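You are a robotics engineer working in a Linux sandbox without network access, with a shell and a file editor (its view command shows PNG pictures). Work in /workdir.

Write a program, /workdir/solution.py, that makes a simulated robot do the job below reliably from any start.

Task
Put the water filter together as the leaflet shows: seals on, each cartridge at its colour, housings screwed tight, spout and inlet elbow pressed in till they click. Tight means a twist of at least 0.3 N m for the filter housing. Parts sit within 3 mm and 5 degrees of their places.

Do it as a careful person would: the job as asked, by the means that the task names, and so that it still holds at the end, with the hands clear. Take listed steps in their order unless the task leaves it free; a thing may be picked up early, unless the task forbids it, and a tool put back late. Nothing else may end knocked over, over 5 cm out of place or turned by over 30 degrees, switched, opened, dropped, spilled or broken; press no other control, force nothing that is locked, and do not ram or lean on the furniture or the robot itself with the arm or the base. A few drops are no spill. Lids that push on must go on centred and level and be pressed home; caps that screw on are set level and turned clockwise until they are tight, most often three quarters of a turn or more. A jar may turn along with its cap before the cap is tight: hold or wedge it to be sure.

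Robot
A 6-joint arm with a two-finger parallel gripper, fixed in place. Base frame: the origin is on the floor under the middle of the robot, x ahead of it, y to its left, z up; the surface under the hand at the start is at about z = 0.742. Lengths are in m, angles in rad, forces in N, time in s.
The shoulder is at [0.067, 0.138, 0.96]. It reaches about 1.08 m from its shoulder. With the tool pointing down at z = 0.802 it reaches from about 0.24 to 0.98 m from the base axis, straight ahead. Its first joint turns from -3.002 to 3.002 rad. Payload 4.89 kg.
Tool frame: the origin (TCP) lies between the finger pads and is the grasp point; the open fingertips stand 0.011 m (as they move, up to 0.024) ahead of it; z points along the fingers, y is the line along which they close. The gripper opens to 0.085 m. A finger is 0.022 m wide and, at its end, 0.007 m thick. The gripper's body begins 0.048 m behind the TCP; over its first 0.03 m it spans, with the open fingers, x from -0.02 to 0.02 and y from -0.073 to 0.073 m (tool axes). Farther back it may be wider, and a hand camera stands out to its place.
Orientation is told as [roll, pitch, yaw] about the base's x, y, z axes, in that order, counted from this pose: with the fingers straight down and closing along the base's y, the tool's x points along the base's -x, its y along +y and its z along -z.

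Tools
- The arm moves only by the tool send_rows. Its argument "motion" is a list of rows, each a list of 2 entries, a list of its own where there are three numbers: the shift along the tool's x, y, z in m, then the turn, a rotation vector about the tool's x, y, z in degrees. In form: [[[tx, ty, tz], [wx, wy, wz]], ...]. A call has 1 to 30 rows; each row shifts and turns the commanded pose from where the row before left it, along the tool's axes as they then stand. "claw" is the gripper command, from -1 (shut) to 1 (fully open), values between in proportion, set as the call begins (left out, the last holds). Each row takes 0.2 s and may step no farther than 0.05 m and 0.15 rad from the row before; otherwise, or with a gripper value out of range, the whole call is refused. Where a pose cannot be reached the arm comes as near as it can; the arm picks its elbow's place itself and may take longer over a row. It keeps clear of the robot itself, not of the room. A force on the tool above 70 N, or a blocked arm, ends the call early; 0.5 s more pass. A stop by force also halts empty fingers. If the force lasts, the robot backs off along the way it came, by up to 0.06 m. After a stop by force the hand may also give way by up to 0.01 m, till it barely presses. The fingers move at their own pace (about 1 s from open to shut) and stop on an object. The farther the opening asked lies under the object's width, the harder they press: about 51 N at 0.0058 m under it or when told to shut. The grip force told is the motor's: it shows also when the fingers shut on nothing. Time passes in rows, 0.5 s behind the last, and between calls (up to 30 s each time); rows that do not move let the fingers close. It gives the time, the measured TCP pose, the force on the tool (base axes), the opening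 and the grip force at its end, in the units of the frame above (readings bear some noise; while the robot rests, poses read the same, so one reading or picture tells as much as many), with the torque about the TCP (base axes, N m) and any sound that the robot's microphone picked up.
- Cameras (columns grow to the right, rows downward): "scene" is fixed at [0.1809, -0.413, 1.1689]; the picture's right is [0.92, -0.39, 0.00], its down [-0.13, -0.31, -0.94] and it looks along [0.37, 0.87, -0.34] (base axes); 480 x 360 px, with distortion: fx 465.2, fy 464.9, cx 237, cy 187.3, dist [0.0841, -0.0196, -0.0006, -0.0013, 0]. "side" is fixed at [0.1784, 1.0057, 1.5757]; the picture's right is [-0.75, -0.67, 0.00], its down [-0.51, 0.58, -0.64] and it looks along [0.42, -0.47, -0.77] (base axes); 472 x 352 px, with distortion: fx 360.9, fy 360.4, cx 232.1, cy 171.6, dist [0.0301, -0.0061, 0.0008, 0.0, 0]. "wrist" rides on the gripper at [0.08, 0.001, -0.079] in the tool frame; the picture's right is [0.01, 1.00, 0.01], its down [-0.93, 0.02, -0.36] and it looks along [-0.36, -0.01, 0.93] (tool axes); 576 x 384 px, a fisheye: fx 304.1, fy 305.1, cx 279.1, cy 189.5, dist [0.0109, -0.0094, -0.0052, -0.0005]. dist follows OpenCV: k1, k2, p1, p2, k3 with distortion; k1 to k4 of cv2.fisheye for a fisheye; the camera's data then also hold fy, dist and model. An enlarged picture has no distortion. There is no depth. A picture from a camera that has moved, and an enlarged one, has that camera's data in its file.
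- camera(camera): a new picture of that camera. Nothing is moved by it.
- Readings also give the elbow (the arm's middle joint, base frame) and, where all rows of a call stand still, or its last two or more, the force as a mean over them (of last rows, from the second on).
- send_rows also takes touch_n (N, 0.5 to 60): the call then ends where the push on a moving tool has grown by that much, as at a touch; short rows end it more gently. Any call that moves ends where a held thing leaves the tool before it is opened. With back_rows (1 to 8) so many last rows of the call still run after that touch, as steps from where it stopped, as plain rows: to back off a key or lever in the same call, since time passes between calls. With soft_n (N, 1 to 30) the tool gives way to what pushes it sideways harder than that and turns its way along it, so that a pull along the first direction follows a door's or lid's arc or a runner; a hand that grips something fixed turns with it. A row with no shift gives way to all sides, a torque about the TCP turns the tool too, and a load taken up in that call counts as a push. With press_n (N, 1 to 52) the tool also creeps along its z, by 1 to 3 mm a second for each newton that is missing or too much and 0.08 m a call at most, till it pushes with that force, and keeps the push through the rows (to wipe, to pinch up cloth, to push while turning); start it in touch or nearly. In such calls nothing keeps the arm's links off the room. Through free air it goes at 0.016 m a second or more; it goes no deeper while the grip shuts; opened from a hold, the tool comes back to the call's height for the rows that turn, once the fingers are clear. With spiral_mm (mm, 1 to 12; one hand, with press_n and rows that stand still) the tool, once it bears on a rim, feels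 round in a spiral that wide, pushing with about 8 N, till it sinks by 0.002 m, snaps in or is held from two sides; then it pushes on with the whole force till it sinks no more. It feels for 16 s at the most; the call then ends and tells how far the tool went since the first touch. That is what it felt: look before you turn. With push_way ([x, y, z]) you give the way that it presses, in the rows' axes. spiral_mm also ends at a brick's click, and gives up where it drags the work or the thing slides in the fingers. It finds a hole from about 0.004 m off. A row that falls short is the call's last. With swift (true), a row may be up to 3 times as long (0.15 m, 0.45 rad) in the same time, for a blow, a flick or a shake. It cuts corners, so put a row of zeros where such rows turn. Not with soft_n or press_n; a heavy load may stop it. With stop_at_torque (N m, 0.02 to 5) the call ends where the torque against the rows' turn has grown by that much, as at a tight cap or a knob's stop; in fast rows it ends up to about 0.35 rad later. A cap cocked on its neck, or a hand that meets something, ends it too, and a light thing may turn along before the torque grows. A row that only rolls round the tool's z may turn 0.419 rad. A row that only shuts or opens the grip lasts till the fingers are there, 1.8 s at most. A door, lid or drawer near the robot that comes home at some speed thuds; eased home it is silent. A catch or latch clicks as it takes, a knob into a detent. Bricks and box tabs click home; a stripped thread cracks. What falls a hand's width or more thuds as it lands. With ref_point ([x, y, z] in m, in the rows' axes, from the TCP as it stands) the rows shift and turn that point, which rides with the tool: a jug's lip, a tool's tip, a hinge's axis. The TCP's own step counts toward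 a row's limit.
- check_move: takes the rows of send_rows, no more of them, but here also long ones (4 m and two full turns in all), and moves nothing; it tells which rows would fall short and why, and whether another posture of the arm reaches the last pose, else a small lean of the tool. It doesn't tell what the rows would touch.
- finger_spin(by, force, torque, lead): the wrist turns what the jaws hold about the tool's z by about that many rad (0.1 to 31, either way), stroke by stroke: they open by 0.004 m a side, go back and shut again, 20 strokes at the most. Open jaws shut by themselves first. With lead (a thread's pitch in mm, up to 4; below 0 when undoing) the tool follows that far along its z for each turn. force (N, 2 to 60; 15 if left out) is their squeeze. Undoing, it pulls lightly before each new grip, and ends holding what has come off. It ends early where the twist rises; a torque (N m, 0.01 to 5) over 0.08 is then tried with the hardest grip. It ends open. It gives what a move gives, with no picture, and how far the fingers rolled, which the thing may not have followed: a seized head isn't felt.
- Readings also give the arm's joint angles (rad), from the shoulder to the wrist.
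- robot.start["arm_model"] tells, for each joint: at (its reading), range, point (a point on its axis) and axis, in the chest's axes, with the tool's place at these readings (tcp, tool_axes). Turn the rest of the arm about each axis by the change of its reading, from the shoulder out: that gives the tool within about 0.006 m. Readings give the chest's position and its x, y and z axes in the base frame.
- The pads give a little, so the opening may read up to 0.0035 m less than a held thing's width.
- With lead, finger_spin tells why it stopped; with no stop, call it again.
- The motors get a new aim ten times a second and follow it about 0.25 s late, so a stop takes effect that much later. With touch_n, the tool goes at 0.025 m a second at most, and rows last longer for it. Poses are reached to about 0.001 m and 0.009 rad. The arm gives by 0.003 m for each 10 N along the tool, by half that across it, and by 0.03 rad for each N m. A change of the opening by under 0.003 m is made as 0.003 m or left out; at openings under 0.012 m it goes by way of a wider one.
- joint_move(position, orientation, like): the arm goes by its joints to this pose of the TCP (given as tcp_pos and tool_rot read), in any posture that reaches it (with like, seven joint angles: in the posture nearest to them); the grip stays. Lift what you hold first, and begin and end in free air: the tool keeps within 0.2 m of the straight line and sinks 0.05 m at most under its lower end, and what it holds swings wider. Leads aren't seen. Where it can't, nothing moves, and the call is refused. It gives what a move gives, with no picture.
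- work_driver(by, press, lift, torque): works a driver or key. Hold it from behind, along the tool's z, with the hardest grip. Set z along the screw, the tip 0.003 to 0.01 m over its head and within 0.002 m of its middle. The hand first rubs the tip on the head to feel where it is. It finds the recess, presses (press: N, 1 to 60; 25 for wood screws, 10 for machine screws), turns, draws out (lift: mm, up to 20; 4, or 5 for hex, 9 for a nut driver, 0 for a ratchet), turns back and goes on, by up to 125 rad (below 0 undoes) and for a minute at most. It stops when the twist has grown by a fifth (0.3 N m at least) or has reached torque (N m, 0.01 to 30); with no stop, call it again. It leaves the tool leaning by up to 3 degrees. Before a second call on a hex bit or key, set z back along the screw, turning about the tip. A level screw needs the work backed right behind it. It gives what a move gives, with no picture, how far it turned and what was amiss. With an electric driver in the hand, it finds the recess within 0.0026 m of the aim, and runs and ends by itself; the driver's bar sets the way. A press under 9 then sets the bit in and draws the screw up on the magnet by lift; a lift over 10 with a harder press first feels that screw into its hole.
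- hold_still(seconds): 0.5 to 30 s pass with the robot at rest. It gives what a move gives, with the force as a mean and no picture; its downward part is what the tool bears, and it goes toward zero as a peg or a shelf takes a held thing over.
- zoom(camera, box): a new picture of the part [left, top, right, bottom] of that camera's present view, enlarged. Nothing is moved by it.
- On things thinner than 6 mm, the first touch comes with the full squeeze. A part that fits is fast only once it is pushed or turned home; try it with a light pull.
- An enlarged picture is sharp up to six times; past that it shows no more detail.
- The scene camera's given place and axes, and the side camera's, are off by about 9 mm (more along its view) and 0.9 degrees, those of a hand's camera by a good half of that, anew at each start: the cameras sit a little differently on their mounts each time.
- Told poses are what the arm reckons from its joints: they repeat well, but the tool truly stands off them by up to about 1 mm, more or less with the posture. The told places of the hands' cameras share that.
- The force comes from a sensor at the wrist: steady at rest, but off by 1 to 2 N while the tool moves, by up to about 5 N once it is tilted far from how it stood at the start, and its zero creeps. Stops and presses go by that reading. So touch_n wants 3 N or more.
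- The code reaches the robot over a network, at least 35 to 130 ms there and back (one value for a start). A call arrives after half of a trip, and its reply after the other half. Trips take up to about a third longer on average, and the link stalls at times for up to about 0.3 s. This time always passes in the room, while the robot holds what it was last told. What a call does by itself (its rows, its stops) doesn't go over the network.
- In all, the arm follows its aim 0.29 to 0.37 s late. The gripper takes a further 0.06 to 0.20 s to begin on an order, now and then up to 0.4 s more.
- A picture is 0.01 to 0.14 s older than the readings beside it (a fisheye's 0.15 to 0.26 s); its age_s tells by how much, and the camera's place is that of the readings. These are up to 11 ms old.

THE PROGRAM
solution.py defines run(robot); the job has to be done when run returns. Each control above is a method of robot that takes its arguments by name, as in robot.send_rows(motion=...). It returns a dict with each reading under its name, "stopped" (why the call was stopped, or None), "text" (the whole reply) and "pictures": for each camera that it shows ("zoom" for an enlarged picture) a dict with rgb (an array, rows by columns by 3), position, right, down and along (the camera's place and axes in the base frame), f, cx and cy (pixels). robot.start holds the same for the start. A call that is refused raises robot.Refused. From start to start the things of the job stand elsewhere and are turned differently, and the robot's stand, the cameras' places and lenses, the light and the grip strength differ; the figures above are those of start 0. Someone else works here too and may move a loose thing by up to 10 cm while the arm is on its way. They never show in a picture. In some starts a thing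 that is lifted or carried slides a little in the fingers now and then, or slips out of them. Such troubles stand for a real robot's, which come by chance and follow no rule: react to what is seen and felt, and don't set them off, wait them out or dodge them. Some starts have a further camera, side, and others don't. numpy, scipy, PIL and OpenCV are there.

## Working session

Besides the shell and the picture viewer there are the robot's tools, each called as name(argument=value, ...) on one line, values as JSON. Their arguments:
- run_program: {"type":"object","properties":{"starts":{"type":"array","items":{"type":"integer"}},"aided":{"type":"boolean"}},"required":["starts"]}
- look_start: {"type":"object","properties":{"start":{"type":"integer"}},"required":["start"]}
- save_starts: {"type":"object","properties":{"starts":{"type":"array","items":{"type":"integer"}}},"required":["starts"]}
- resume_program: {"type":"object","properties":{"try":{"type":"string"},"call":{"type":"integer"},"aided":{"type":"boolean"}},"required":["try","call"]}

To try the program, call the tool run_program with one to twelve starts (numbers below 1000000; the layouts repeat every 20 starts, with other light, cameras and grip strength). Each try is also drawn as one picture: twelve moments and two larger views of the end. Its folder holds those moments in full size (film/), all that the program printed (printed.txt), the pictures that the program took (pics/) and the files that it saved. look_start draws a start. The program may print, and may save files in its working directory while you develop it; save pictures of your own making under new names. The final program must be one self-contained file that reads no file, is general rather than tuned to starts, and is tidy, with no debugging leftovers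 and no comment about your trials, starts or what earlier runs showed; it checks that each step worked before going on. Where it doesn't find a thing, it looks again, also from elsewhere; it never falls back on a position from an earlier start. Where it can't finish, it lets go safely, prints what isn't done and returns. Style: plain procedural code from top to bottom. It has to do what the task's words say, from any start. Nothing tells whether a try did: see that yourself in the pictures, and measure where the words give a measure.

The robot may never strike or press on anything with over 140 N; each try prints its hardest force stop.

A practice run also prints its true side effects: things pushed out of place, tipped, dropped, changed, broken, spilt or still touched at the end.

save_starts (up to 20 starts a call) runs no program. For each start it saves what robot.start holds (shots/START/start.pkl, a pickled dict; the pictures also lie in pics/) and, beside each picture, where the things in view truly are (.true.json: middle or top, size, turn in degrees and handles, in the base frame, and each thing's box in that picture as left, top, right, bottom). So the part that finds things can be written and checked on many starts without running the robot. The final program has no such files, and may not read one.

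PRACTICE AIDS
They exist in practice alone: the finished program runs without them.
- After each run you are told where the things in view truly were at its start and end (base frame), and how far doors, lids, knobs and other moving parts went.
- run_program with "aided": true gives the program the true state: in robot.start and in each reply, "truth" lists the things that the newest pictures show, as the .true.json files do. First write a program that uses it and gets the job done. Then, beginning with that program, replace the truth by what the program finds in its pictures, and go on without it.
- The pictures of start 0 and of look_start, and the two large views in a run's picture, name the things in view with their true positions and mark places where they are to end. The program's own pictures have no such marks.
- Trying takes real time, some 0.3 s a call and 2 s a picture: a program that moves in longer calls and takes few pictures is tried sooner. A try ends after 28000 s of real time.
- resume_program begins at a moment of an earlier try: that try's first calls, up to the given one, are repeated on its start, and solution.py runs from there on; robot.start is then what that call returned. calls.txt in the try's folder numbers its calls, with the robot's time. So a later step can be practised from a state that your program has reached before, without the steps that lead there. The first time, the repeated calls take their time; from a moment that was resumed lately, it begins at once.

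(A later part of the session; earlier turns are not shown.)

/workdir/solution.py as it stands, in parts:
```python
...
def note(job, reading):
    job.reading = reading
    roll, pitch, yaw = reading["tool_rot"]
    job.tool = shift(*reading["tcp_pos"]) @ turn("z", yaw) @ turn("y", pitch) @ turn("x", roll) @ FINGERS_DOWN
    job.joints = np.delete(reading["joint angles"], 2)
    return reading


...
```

View /workdir/pics/m.png

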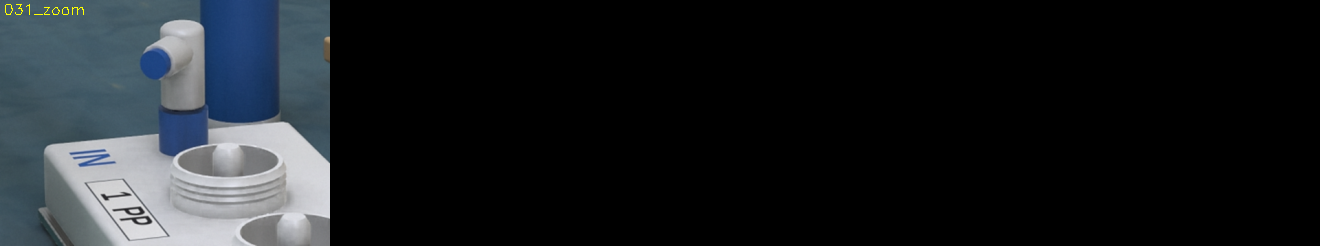

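```bash
cd /workdir && ls -la . src dev && cat src/10_head.py src/20_arm.py src/50_grasp.py dev/exp_head.py
```

```text
.:
total 64
drwxr-xr-x  8 agent agent  4096 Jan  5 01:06 .
drwxr-xr-x 22 root  root   4096 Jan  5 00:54 ..
drwxr-xr-x  2 agent agent  4096 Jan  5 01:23 dev
drwxr-xr-x  2 agent agent  4096 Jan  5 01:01 pics
drwxr-xr-x 13 agent agent  4096 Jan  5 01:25 runs
drwxr-xr-x 22 agent agent  4096 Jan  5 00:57 shots
-rw-r--r--  1 agent agent  1264 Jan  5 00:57 show.py
-rw-r--r--  1 agent agent 21473 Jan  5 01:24 solution.py
drwxr-xr-x  2 agent agent  4096 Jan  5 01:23 src
drwxr-xr-x  3 agent agent  4096 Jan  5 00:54 start0

dev:
total 48
drwxr-xr-x 2 agent agent 4096 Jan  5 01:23 .
drwxr-xr-x 8 agent agent 4096 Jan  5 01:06 ..
-rw-r--r-- 1 agent agent 1649 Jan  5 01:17 exp_head.py
-rw-r--r-- 1 agent agent 4665 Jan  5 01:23 gen.py
-rw-r--r-- 1 agent agent  471 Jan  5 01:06 m1.py
-rw-r--r-- 1 agent agent 1656 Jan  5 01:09 m2.py
-rw-r--r-- 1 agent agent 3110 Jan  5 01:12 m3.py
-rw-r--r-- 1 agent agent  809 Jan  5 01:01 mont.py
-rw-r--r-- 1 agent agent 2790 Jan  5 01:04 mot0.py
-rw-r--r-- 1 agent agent 2598 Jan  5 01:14 mot1.py
-rw-r--r-- 1 agent agent 1200 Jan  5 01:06 util.py

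src:
total 32
drwxr-xr-x 2 agent agent 4096 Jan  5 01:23 .
drwxr-xr-x 8 agent agent 4096 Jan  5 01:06 ..
-rw-r--r-- 1 agent agent 5058 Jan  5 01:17 10_head.py
-rw-r--r-- 1 agent agent 9768 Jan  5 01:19 20_arm.py
-rw-r--r-- 1 agent agent 1699 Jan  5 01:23 50_grasp.py
"""Assembles the three-stage water filter: seals, cartridges, housings, inlet elbow, spout."""
from types import SimpleNamespace

import cv2
import numpy as np
from numpy.linalg import inv, norm
from scipy import ndimage
from scipy.spatial import cKDTree
from scipy.spatial.transform import Rotation

MM = 0.001
DEG = np.pi / 180
FULL_OPENING = 0.085
FINGERS_DOWN = np.diag([-1.0, 1.0, -1.0, 1.0])


# ---------------------------------------------------------------- poses

def shift(x=0.0, y=0.0, z=0.0):
    pose = np.eye(4)
    pose[:3, 3] = x, y, z
    return pose


def turn(axis, angle):
    i, j = {"x": (1, 2), "y": (2, 0), "z": (0, 1)}[axis]
    pose = np.eye(4)
    pose[i, i] = pose[j, j] = np.cos(angle)
    pose[j, i], pose[i, j] = np.sin(angle), -np.sin(angle)
    return pose


def twist(vector):
    pose = np.eye(4)
    pose[:3, :3] = Rotation.from_rotvec(vector).as_matrix()
    return pose


def rotation_vector(pose):
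    return Rotation.from_matrix(pose[:3, :3]).as_rotvec()


def apply(pose, points):
    return np.asarray(points, float) @ pose[:3, :3].T + pose[:3, 3]


def unit(vectors):
    return vectors / (norm(vectors, axis=-1, keepdims=True) + 1e-12)


def above(pose, height):
    return shift(z=height) @ pose


def heading(vector):
    return np.arctan2(vector[1], vector[0])


def wrapped(angle):
    return (angle + np.pi) % (2 * np.pi) - np.pi


def tilt_of(pose):
    """Angle between a pose's z and the vertical."""
    return np.arccos(np.clip(pose[2, 2], -1, 1))


def between(start, goal, share):
    step = inv(start) @ goal
    return start @ shift(*(share * step[:3, 3])) @ twist(share * rotation_vector(step))


# ---------------------------------------------------------------- shapes of the parts
# Sizes are in mm for a kit of nominal size; the kit's true size is measured on its base.
# A part is a list of cones. Its z runs up from the end that goes onto the base, and the
# elbow's arm and the spout's neck point along its x.

def cone(start, end, radius, end_radius=None, bore=0.0, rims=(0, 1)):
    """Ends are points, or heights on the z axis; rims tells which ends show an edge."""
    ends = [np.array([0, 0, e] if np.isscalar(e) else e, float) for e in (start, end)]
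    return SimpleNamespace(ends=ends, radii=(radius, end_radius or radius), bore=bore, rims=rims,
                           axis=unit(ends[1] - ends[0]), length=norm(ends[1] - ends[0]))


NECK_X = (-85.0, 0.0, 85.0)
PORT_X = {"elbow": -149.9, "spout": 149.9}
PLATE_HALF = (175.0, 53.0)
PLATE_HEIGHT = 36.0
NECK_HEIGHT = 16.0
SPIGOT_HEIGHT = 22.0
PORT_HEIGHT = 18.0
STEM_LENGTH = 16.0
COLOURS = ("white", "blue", "black")

STEM = [cone(0, 1.5, 3.75, 5, rims=(0,)), cone(1.5, STEM_LENGTH, 5, rims=())]
BEND = [(26 - 26 * np.cos(a), 0, 117 + 26 * np.sin(a)) for a in np.linspace(0, np.pi, 9)]
TUBE = [(0, 0, 58)] + BEND + [(52, 0, 105)]
SHAPES = {
    "seal": [cone(0, 3.5, 27.5, bore=23.5)],
    "cartridge": [cone(0, 96, 18, bore=6.4)],
    "housing": [cone(0, 18, 27.1), cone(18, 98, 26, rims=()), cone(98, 104.5, 26, 22.4, rims=(1,))],
    "elbow": STEM + [cone(16, 48.3, 8.8), cone(48.3, 50, 8.8, 7, rims=()),
                     cone((0, 0, 40), (21.9, 0, 40), 7.4, rims=(1,)),
                     cone((21.9, 0, 40), (26, 0, 40), 5.9, rims=(1,))],
    "spout": STEM + [cone(16, 52, 11), cone(52, 58, 11, 5, rims=())]
    + [cone(a, b, 4.4, rims=(1,) if b == TUBE[-1] else ()) for a, b in zip(TUBE, TUBE[1:])],
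    "base": [cone((x, 0, 0), (x, 0, NECK_HEIGHT), 22.5, bore=19.6) for x in NECK_X]
    + [cone((x, 0, 0), (x, 0, SPIGOT_HEIGHT), 6) for x in NECK_X]
    + [cone((x, 0, 0), (x, 0, PORT_HEIGHT), 10.15) for x in PORT_X.values()],
}


def spokes(axis, count):
    """Unit vectors spread evenly round an axis."""
    first = unit(np.cross(axis, [0.01, 1.0, 0.02]))
    angles = np.arange(count)[:, None] * 2 * np.pi / count
    return np.cos(angles) * first + np.sin(angles) * np.cross(axis, first)


def lattice(low, high, spacing):
    """Points that fill a box, its corners included."""
    ticks = [np.linspace(a, b, int(np.ceil(abs(b - a) / spacing - 1e-6)) + 1) for a, b in zip(low, high)]
    return np.stack(np.meshgrid(*ticks, indexing="ij"), -1).reshape(-1, len(low))


def skin(cones, spacing=3.5):
    """Points on the surface of a shape."""
    points = []
    for c in cones:
        rings = [(t, c.radii[0] + t * (c.radii[1] - c.radii[0]))
                 for t in np.linspace(0, 1, int(c.length / spacing) + 2)]
        rings += [(t, r) for t in c.rims for r in np.arange(c.bore, c.radii[t] - 1, spacing)]
        points += [c.ends[0] + t * c.length * c.axis + r * spokes(c.axis, int(2 * np.pi * r / spacing) + 1)
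                   for t, r in rings]
    return np.vstack(points)


SKINS = {kind: skin(cones) for kind, cones in SHAPES.items()}
SKINS["base"] = np.vstack([SKINS["base"], lattice((-177, -56, -PLATE_HEIGHT), (177, 56, 0), 6)])


def on_part(job, pose, points):
    """Where points of a shape lie when the part has this pose."""
    return apply(pose, np.asarray(points, float) * job.mm)


# ---------------------------------------------------------------- the arm and the room it needs

def arm_geometry(start):
    """Link lengths and joint ranges, from the robot's own model."""
    model = start["arm_model"]
    used = [0, 1, 3, 4, 5, 6]
    point, axis = np.array(model["point"])[used], np.array(model["axis"])[used]
    limits = np.array(model["range"])[used] + [0.08, -0.08]
    limits[2, 0] = 0.3                      # short of a straight elbow
    limits[4] = 0.4, np.pi - 0.4            # short of a singular wrist
    return SimpleNamespace(
        shoulder=point[0] + start["chest position"], limits=limits,
        upper=norm(np.cross(point[2] - point[1], axis[1])), fore=norm(np.cross(point[3] - point[2], axis[1])),
        offset=(point[4] - point[0]) @ axis[1], wrist=abs((point[5] - point[4]) @ axis[4]),
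        hand=(model["tcp"] - point[4]) @ axis[5])


def joints_for(arm, pose):
    """Joint angles for a tool pose, elbow up; None where it is out of reach."""
    centre = pose[:3, 3] - arm.hand * pose[:3, 2] - arm.shoulder
    radius = np.hypot(centre[0], centre[1])
    if radius < 0.27:
        return None
    pan = heading(centre) - np.arcsin(arm.offset / radius)
    m = turn("z", -pan) @ pose @ FINGERS_DOWN
    pitch, lean, roll = np.arctan2(m[0, 2], m[2, 2]), np.arcsin(m[1, 2]), -np.arctan2(m[1, 0], m[1, 1])
    out = np.sqrt(radius ** 2 - arm.offset ** 2) - arm.wrist * np.cos(pitch)
    up = centre[2] + arm.wrist * np.sin(pitch)
    cosine = (out ** 2 + up ** 2 - arm.upper ** 2 - arm.fore ** 2) / (2 * arm.upper * arm.fore)
    if abs(cosine) > 1:
        return None
    elbow = np.arccos(cosine)
    lift = np.arctan2(out, up) - np.arctan2(arm.fore * np.sin(elbow), arm.upper + arm.fore * cosine)
    joints = np.array([pan, lift, elbow, lift + elbow - pitch, np.pi / 2 + lean, roll])
    return joints if np.all((joints > arm.limits[:, 0]) & (joints < arm.limits[:, 1])) else None


def link_poses(arm, joints):
    """Poses of the elbow, of the forearm's end and of the tool."""
    elbow = shift(*arm.shoulder) @ turn("z", joints[0]) @ turn("y", joints[1]) @ shift(z=arm.upper)
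    wrist = elbow @ turn("y", joints[2]) @ shift(z=arm.fore) @ turn("y", -joints[3])
    tool = (wrist @ shift(arm.wrist, arm.offset) @ turn("x", np.pi / 2 - joints[4]) @ turn("z", -joints[5])
            @ FINGERS_DOWN @ shift(z=arm.hand))
    return elbow, wrist, tool


def fingertip(opening):
    """How far the fingertips stand ahead of the TCP."""
    return np.sqrt(0.057 ** 2 - (opening / 2 - 0.0055) ** 2) - 0.0325


def balls(low, high, margin=0.0):
    """Balls (x, y, z, radius) that fill a box."""
    low, high = np.array(low, float), np.array(high, float)
    radius = (high - low).min() / 2
    centres = lattice(low + radius, high - radius, 1.2 * radius)
    return np.c_[centres, np.full(len(centres), radius + margin)]


def hand_balls(job, opening, load=None, grasp=None):
    """Balls round the hand in the tool's axes, with the thing that it holds by that grasp."""
    y, z = opening / 2 / MM, fingertip(opening) / MM
    finger = np.vstack([balls((-11, y, z - 38), (11, y + 7.5, z)),
                        np.c_[lattice((-10.5, y + 0.5, z - 0.5), (10.5, y + 7, z - 0.5), 7), np.full(8, 0.5)],
                        balls((-8, y + 6.5, z - 43), (8, y + 14.5, z - 5.5)),
                        balls((-14, y - 1, z - 58), (14, y + 33.5, z - 40), 1.5),
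                        balls((-19, y / 2 + 28, -78), (19, y / 2 + 52, z - 54), 2),
                        balls((-19, 40, -98), (19, y / 4 + 63, -66), 3)])
    body = np.vstack([balls((-19, -40, -100), (19, 40, -48), 2), balls((-62, -16, -128), (-36, 16, -82), 7),
                      balls((-40, -40, -305), (40, 40, -92), 10),
                      [[*(job.camera[:3, 3] / MM + [4, 0, -10]), 26], [55, 0, -108, 18]]])
    spheres = np.vstack([finger, finger * [1, -1, 1, 1], body]) * MM
    if load is None:
        return spheres
    points = on_part(job, inv(grasp), SKINS[load.kind][::5])
    return np.vstack([spheres, np.c_[points, np.zeros(len(points))]])


def obstacles(job, *ignored):
    """Points on everything that stands on the table."""
    clouds = [on_part(job, thing.pose, SKINS[thing.kind]) for thing in job.things
              if thing.pose is not None and not any(thing is other for other in (job.load, *ignored))]
    return cKDTree(np.vstack(clouds + [job.clutter]), balanced_tree=False, compact_nodes=False)


def clearance(job, tree, pose, hand, floor=0.0):
    """Least gap between robot and room at a tool pose, counted up to 2 cm; -1 where out of reach.

    The gap to the table counts as larger by floor, since the table's height is well known.
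    """
    joints = joints_for(job.arm, pose)
    if joints is None:
        return -1.0
    elbow, wrist, _ = link_poses(job.arm, joints)
    links = np.vstack([np.linspace(elbow[:3, 3], wrist[:3, 3], 9),
                       apply(wrist, [[0, -0.025, 0], [0, 0.05, 0], [0, 0.1, 0], [-0.025, job.arm.offset, 0],
                                     [0.04, job.arm.offset, 0]])])
    in_hand = apply(pose, hand[:, :3])
    centres, radii = np.vstack([in_hand, links]), np.r_[hand[:, 3], np.full(len(links), 0.06)]
    to_walls = job.walls[:, 2] - in_hand[:, :2] @ job.walls[:, :2].T - hand[:, 3:]
    gap = min((centres[:, 2] - radii).min() - job.table + floor, to_walls.min(initial=0.02))
    for group in (radii < 0.012, radii >= 0.012):
        if gap > -0.01:
            distance = tree.query(centres[group], distance_upper_bound=radii[group].max() + 0.02)[0]
            gap = min(gap, (distance - radii[group]).min())
    return gap


def line_clearance(job, tree, start, goal, hand, floor=0.0, steps=4):
    gap = 1.0
    for share in np.linspace(1, 0, steps + 1) ** 0.5:
        gap = min(gap, clearance(job, tree, between(start, goal, share), hand, floor))
        if gap < -0.005:
            break
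    return gap


# ---------------------------------------------------------------- moving

def note(job, reading):
    job.reading = reading
    roll, pitch, yaw = reading["tool_rot"]
    job.tool = shift(*reading["tcp_pos"]) @ turn("z", yaw) @ turn("y", pitch) @ turn("x", roll) @ FINGERS_DOWN
    job.joints = np.delete(reading["joint angles"], 2)
    return reading


def follow(job, poses, opening=None, **options):
    """Takes the tool through the poses, one a row. A stop that was not asked for is a mishap."""
    if opening is not None:
        options["claw"] = float(np.clip(2 * opening / FULL_OPENING - 1, -1, 1))
    while poses:
        steps = [inv(a) @ b for a, b in zip([job.tool] + poses, poses[:30])]
        rows = [[step[:3, 3].tolist(), (rotation_vector(step) / DEG).tolist()] for step in steps]
        stopped = note(job, job.robot.send_rows(motion=rows, **options))["stopped"]
        if not stopped:
            poses = poses[30:]
        elif "left the tool" in stopped and job.load is None:
            poses = poses[np.argmin([norm(pose - job.tool) for pose in poses[:30]]):]
        elif "left the tool" in stopped or options.keys() <= {"claw"}:
            raise RuntimeError(stopped.split(";")[0])
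        else:
            break
    return job.reading


def slide(job, goal, step=0.02, turn_step=0.1, rest=0, **options):
    """Moves the tool along a straight line."""
    way = inv(job.tool) @ goal
    count = int(max(norm(way[:3, 3]) / step, norm(rotation_vector(way)) / turn_step)) + 1
    poses = [between(job.tool, goal, (i + 1) / count) for i in range(count)]
    return follow(job, poses + [goal] * rest, **options)


def settle(job, goal):
    """Moves to a pose along a straight line and takes out what error remains."""
    for _ in range(3):
        error = inv(job.tool) @ goal
        if norm(error[:3, 3]) < 0.7 * MM and norm(rotation_vector(error)) < 0.012:
            break
        slide(job, goal)


def travel(job, goal, opening=None):
    """Moves through free air by the joints, arching as high as the things on the table demand."""
    last = joints_for(job.arm, goal)
    if last is None:
        raise RuntimeError("a pose is out of reach")
    tree = obstacles(job)
    hand = hand_balls(job, max(opening or 0, job.reading["opening"]), job.load, job.grasp)
    routes = []
    for level in (0.0, 0.15, 0.21, 0.27, 0.33, 0.4):
        corners = [job.joints, last]
        for pose, joints in ((job.tool, job.joints), (goal, last)):
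            lever = norm((link_poses(job.arm, joints)[1][:3, 3] - job.arm.shoulder)[:2])
            rise = max(job.table + level - pose[2, 3], 0)
            raised = joints_for(job.arm, above(pose, rise))
            corners.insert(-1, joints - np.array([0, 1, 0, 1, 0, 0]) * min(rise / lever, 0.6)
                           if raised is None else raised)
        route = [job.tool]
        for a, b in zip(corners, corners[1:]):
            fine = [link_poses(job.arm, q)[2] for q in np.linspace(a, b, int(np.abs(b - a).sum() / 0.012) + 1)]
            for pose in fine[1:]:
                step = inv(route[-1]) @ pose
                if pose is fine[-1] or norm(step[:3, 3]) > 0.032 or np.trace(step) < 2 + 2 * np.cos(0.125):
                    route.append(pose)
        route = route[1:] + [goal]
        gaps = [clearance(job, tree, pose, hand) for pose in route]
        routes.append((min(gap for gap in gaps if gap > -1), route))
        if routes[-1][0] >= min(0.015, gaps[-1]):
            break
    gap, route = max(routes, key=lambda entry: entry[0])
    if gap < -0.004:
        raise RuntimeError("there is no free way for the arm")
    follow(job, route, opening)


def set_fingers(job, opening):
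    return follow(job, [job.tool] * 3, opening)["opening"]


def pause(job, seconds=0.5):
    return note(job, job.robot.hold_still(seconds=seconds))


# ---------------------------------------------------------------- choosing grasps

def grasps_across(job, pose, centre, closing, width, reach, tilts, spare=12.0):
    """Grasps that close along an axis through a point of a part (its own axes, mm).

    The hand leans about that axis by each of the tilts, with its camera on either side. The pads'
    lowest corner comes reach below the point. Each grasp's pose is the tool's in the part's axes.
    """
    across = pose[:3, :3] @ unit(np.array(closing, float))
    if abs(across[2]) > 0.72:
        return []
    width, reach = width * job.mm, reach * job.mm
    grasps = []
    for side in (across, -across):
        upright = shift(*on_part(job, pose, centre))
        x = unit(np.cross(side, [0, 0, -1]))
        upright[:3, :3] = np.c_[x, side, np.cross(x, side)]
        for tilt in np.array(tilts) * DEG:
            along = 5.5 * MM * np.sin(2 * tilt) if reach < 12 * MM else 0.0
            depth = (reach - (11 * MM - abs(along)) * abs(np.sin(tilt))) / np.cos(tilt)
            tool = upright @ turn("y", tilt) @ shift(along, 0, depth - fingertip(width))
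            grasps.append(SimpleNamespace(pose=inv(pose) @ tool, width=width, cost=0.0,
                                          opening=min(width + spare * MM, FULL_OPENING)))
    return grasps


def pick_clearance(job, tree, pose, grasp):
    """Least gap on the way in to a grasp and while the fingers shut."""
    tool = pose @ grasp.pose
    gap = clearance(job, tree, tool, hand_balls(job, grasp.width), floor=0.012)
    if gap < -0.005:
        return gap
    return min(gap, line_clearance(job, tree, tool @ shift(z=-0.06), tool, hand_balls(job, grasp.opening), 0.012))


def say(job,tag):
    r=job.reading; extra=[l for l in r['text'].split('\n') if not l.startswith(('clock','tcp_pos','tool_rot','ft_force','wrist_t','opening','finger_f','joint','elbow','chest','stops so','mean force'))]
    print(tag,np.round(np.array(r['tcp_pos'])*1000,1),r['ft_force'],r['wrist_torque'],r['opening'],'|'.join(extra).split('; the commanded')[0])
def project0(pic,P):
    q=(np.array(P)-pic['position'])@np.array([pic['right'],pic['down'],pic['along']]).T
    if pic.get('model')=='fisheye':
        r=np.hypot(*q[:2]); xy=q[:2]*np.arctan2(r,q[2])/r
    else: xy=q[:2]/q[2]
    return xy*pic['f']+[pic['cx'],pic['cy']]
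def zoom0(job,P,rad,cam='wrist'):
    pic=dict(job.robot.start['pictures'][cam])
    if cam=='wrist':
        M=job.tool@job.camera; pic['right'],pic['down'],pic['along'],pic['position']=M[:3].T
    u=project0(pic,P); h=pic['f']*rad/norm(np.array(P)-pic['position']); H,W=pic['rgb'].shape[:2]
    return job.robot.zoom(camera=cam,box=np.clip([u[0]-h,u[1]-h,u[0]+h,u[1]+h],0,[W,H,W,H]).tolist())
def mkjob(robot):
    job=SimpleNamespace(robot=robot,arm=arm_geometry(robot.start),mm=MM,table=.742,things=[],clutter=np.zeros((1,3)),walls=np.zeros((0,3)),load=None,grasp=None)
    note(job,robot.start); w=robot.start['pictures']['wrist']; C=np.eye(4); C[:3]=np.c_[w['right'],w['down'],w['along'],w['position']]; job.camera=inv(job.tool)@C
    return job
BASE=shift(.57165,.52258,.778)@turn('z',np.radians(-95.11))
def lying(p,az): return shift(*p)@turn('z',az)@turn('y',np.pi/2)@turn('z',np.pi)   # x up
def gr(h,beta,az=0,flip=0): return shift(z=h)@turn('z',az)@turn('y',beta)@turn('x',np.pi)@turn('z',flip*np.pi)
```

```bash
cd /workdir && n=$(cat src/10_head.py src/20_arm.py src/50_grasp.py dev/exp_head.py | wc -l); tail -n +$((n+1)) solution.py; cat runs/011_start0/calls.txt | cut -c1-200
```

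```text
def run(robot):
    job=mkjob(robot); T=lambda k,p:(job.things.append(SimpleNamespace(kind=k,pose=p)),job.things[-1])[1]
    T('base',BASE); T('cartridge',shift(.424,.643,.742)); T('cartridge',shift(.656,.789,.742)); T('housing',lying((.49503,.26269,.7694),np.arctan2(-.742,.671)))
    sp=T('spout',shift(.6396,.0864,.7742)@twist(SPR)); el=T('elbow',shift(.78852,.66406,.7508)@twist(ELR))
    job.clutter=apply(shift(.86,.56,.742)@turn('y',.6),lattice((0,-.2,0),(0,.2,.29),.015))
    def pick(th,gs,cost):
        tree=obstacles(job,th); sc=[min(pick_clearance(job,tree,th.pose,g),.01)-.002*cost(g) for g in gs]; g=gs[np.argmax(sc)]; G=th.pose@g.pose
        print('score',max(sc),tilt_of(G@FINGERS_DOWN)/DEG,tilt_of(g.pose@FINGERS_DOWN)/DEG)
        travel(job,G@shift(z=-.06),g.opening); settle(job,G); set_fingers(job,0); say(job,'picked'); job.load,job.grasp=th,g.pose; slide(job,above(G,.03)); return g
    def insert(th,g,x,az):
        Q=BASE@shift(x*MM,0,.018); lean=heading(-g.pose[:3,2]); Q=Q@turn('z',az-lean); P=Q@g.pose
        travel(job,above(P,.03)); settle(job,above(P,.006)); zoom0(job,(Q@shift(z=.015))[:3,3],.035)
        slide(job,above(P,-.016),step=.002,touch_n=4); say(job,f'touch {P[2,3]}')
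        way=(job.tool[:3,:3].T@[0,0,-1]).tolist()
        slide(job,job.tool,rest=8,press_n=5,push_way=way); say(job,'press5')
        set_fingers(job,g.opening); job.load=None; th.pose=Q; slide(job,job.tool@shift(z=-.06)); zoom0(job,(Q@shift(z=.015))[:3,3],.05,'scene')
        return job.tool@shift(z=.06)@inv(g.pose)
    camside=lambda g:abs(tilt_of(g.pose@FINGERS_DOWN)-.78)+100*(g.pose[2,0]>0)
    Q=BASE@shift(-.1499,0,.005)@turn('z',-2.3+np.pi/2); el.pose=Q
    G=shift(*(Q@shift(z=.038+fingertip(.018)))[:3,3])@turn('z',heading(Q[:3,0])+np.pi)@FINGERS_DOWN
    travel(job,above(G,.05),.03); settle(job,G); set_fingers(job,0); say(job,'regrip')
    slide(job,job.tool@turn('z',1.35)); say(job,'turned'); print('yaw off',wrapped(heading(Q[:3,0])-.35-heading(-BASE[:3,0]))/DEG)
    for f in (10,20,30,45):
        slide(job,job.tool,rest=8,press_n=f); say(job,f'press {f}')
    slide(job,job.tool,rest=6,press_n=1); slide(job,job.tool@turn('z',.35),stop_at_torque=.2); say(job,'turned'); slide(job,above(job.tool,.003),touch_n=5); say(job,'pull')
    set_fingers(job,.03); slide(job,above(G,.06)); zoom0(job,(Q@shift(z=.015))[:3,3],.05,'scene')
    g=pick(sp,grasps_across(job,sp.pose,(0,0,38),inv(sp.pose)[:3,:3]@np.cross(sp.pose[:3,2],[0,0,1]),22,8,[-45,-40,-35,35,40,45])[:0]+grasps_across(job,sp.pose,(0,0,78),inv(sp.pose)[:3,:3]@np.cross(sp.pose[:3,2],[0,0,1]),8.8,6,[-45,-40,-35,35,40,45]),camside)
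    Q=insert(sp,g,149.9,-.5)
    G=shift(*(Q@shift(z=.112+fingertip(.009)))[:3,3])@turn('z',heading(Q[:3,0]))@FINGERS_DOWN
    if abs(wrapped(heading(Q[:3,0])-.4))>1.57: G=G@turn('z',np.pi)
    travel(job,above(G,.05),.03); settle(job,G); set_fingers(job,0); say(job,'regrip')
    slide(job,job.tool@turn('z',wrapped(heading(Q[:3,0])-heading(-BASE[:3,1])))); say(job,'turned')
    for f in (10,20,30,45):
        slide(job,job.tool,rest=8,press_n=f); say(job,f'press {f}')
    slide(job,job.tool,rest=6,press_n=1); set_fingers(job,.03); slide(job,above(G,.06)); zoom0(job,(Q@shift(z=.015))[:3,3],.05,'scene')
SPR= [1.4873, -1.2783, -1.3545]
ELR= [-1.4048, 0.7647, -0.6456]
1 5.3 s send_rows
2 6.7 s send_rows
3 7.6 s send_rows
4 9.4 s send_rows
5 10.5 s send_rows
6 16.6 s send_rows
7 17.7 s send_rows
8 19.3 s send_rows
9 20.6 s send_rows
10 24.9 s send_rows
11 26.4 s send_rows
12 28.2 s send_rows
13 29.3 s send_rows
14 34.9 s send_rows
15 35.9 s send_rows
16 36.8 s send_rows
17 37.6 s send_rows
18 37.7 s zoom
19 40.6 s send_rows
20 43.1 s send_rows
21 45.2 s send_rows
22 46.6 s send_rows
23 46.7 s zoom
```

```bash
cd /workdir && python - <<'E'
for f in ['dev/exp_head.py','solution.py']:
    s=open(f).read()
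    s=s.replace("pic=dict(job.robot.start['pictures'][cam])","pic=dict(job.pics[cam])")
    s=s.replace("note(job,robot.start); w=robot.start['pictures']['wrist'];","note(job,robot.hold_still(seconds=.5)); job.pics={c:robot.start.get('pictures',{}).get(c) or robot.camera(camera=c)['pictures'][c] for c in ('wrist','scene')}; w=job.pics['wrist'];")
    open(f,'w').write(s)
E
```

```text
(no output)
```

resume_program(try="011_start0", call=23, aided=true)

```text
start 0: the program ran to its end; ended at 134 s after 44 calls; force stops 0; side effects: none; picture: runs/013_start0/film.png
truly, at the start (base frame, m): filter base middle [0.572, 0.523, 0.771], turned -95.0 degrees; housing seal middle [0.716, 0.601, 0.76], turned -86.0 degrees; white filter cartridge middle [0.424, 0.643, 0.79], turned 133.0 degrees; housing seal middle [0.721, 0.527, 0.76], turned -86.0 degrees; blue filter cartridge middle [0.656, 0.789, 0.79], turned 106.0 degrees; housing seal middle [0.727, 0.453, 0.76], turned -86.0 degrees; black filter cartridge middle [0.444, 0.793, 0.79], turned -148.0 degrees; filter housing middle [0.53, 0.224, 0.77], turned -73.0 degrees; filter housing middle [0.721, 0.165, 0.77], turned 101.0 degrees; filter housing middle [0.776, 0.351, 0.77], turned 17.0 degrees; filter spout middle [0.566, 0.072, 0.76], turned -130.0 degrees; inlet elbow middle [0.813, 0.673, 0.751], turned 128.0 degrees; spout holder middle [0.587, 0.068, 0.758], turned 96.0 degrees
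truly, at the end (base frame, m): filter base middle [0.571, 0.523, 0.771], turned -95.0 degrees; housing seal middle [0.716, 0.601, 0.76], turned -86.0 degrees; white filter cartridge middle [0.424, 0.643, 0.79], turned 133.0 degrees; housing seal middle [0.721, 0.527, 0.76], turned -86.0 degrees; blue filter cartridge middle [0.656, 0.789, 0.79], turned 106.0 degrees; housing seal middle [0.727, 0.453, 0.76], turned -86.0 degrees; black filter cartridge middle [0.444, 0.793, 0.79], turned -148.0 degrees; filter housing middle [0.53, 0.224, 0.77], turned -73.0 degrees; filter housing middle [0.721, 0.165, 0.77], turned 101.0 degrees; filter housing middle [0.78, 0.294, 0.77], turned -151.0 degrees; filter spout middle [0.535, 0.376, 0.854], turned -95.0 degrees; inlet elbow middle [0.577, 0.677, 0.806], turned -34.0 degrees; seal holder middle [0.721, 0.527, 0.75], turned -86.0 degrees; spout holder middle [0.587, 0.068, 0.758], turned 96.0 degrees
regrip [584.9 672.2 845.5] [-0.3, 0.1, 0.3] [0.01, -0.03, 0.0] 0.0177 
turned [585.2 672.1 845.6] [0.0, -0.8, -0.1] [-0.01, 0.03, 0.0] 0.0177 
yaw off 118.16618429033183
press 10 [585.3 671.9 845.4] [-2.2, -2.5, 10.3] [-0.05, 0.07, 0.0] 0.0177 
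press 20 [585.4 671.8 845.3] [-3.8, -3.7, 20.5] [-0.17, 0.19, 0.01] 0.0177 
press 30 [585.6 671.6 844. ] [-6.3, -6.3, 29.0] [-0.12, 0.14, 0.02] 0.0177 heard: snap
press 45 [585.6 671.7 838. ] [-7.7, -8.1, 40.0] [-0.17, 0.19, 0.03] 0.0177 
turned [585.2 671.5 837.8] [-0.8, 0.1, -0.2] [0.05, -0.03, -0.36] 0.0177 stopped in row 2: the torque grew by the amount asked
pull [585.1 671.6 837.7] [-1.5, 0.0, 0.1] [0.05, -0.06, -0.23] 0.0177 stopped in row 1: the force on the tool changed by as much as was asked
score -0.1903496998151881 45.00000000011542 54.708869773595445
picked [552.4  96.  781. ] [-2.6, -1.4, 6.4] [0.24, -0.14, 0.33] 0.0081 
touch 0.8819343444660348 [546.8 356.7 867.6] [-0.4, -0.7, 1.3] [0.04, -0.05, 0.02] 0.0081 stopped in row 12: the force on the tool changed by as much as was asked
press5 [546.8 356.3 867.5] [-0.5, -0.6, 3.6] [0.11, -0.1, -0.01] 0.0081 
regrip [558.2 373.7 915.4] [-0.1, -0.4, -0.2] [0.04, -0.05, 0.01] 0.0081 
turned [558.4 373.6 915.4] [-0.8, 0.0, 0.2] [-0.01, -0.1, 0.01] 0.0081 
press 10 [558.9 373.7 915.2] [-1.2, -0.5, 10.8] [-0.07, 0.17, 0.01] 0.0081 
press 20 [559.2 374.  915.1] [-2.8, -1.2, 21.0] [-0.09, 0.29, 0.0] 0.0081 
press 30 [560.  373.5 914.4] [0.9, -1.9, 29.6] [-0.06, 0.27, 0.0] 0.0081 heard: snap
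press 45 [560.  373.5 914.3] [-2.3, -3.3, 44.2] [-0.1, 0.27, -0.02] 0.0081
```

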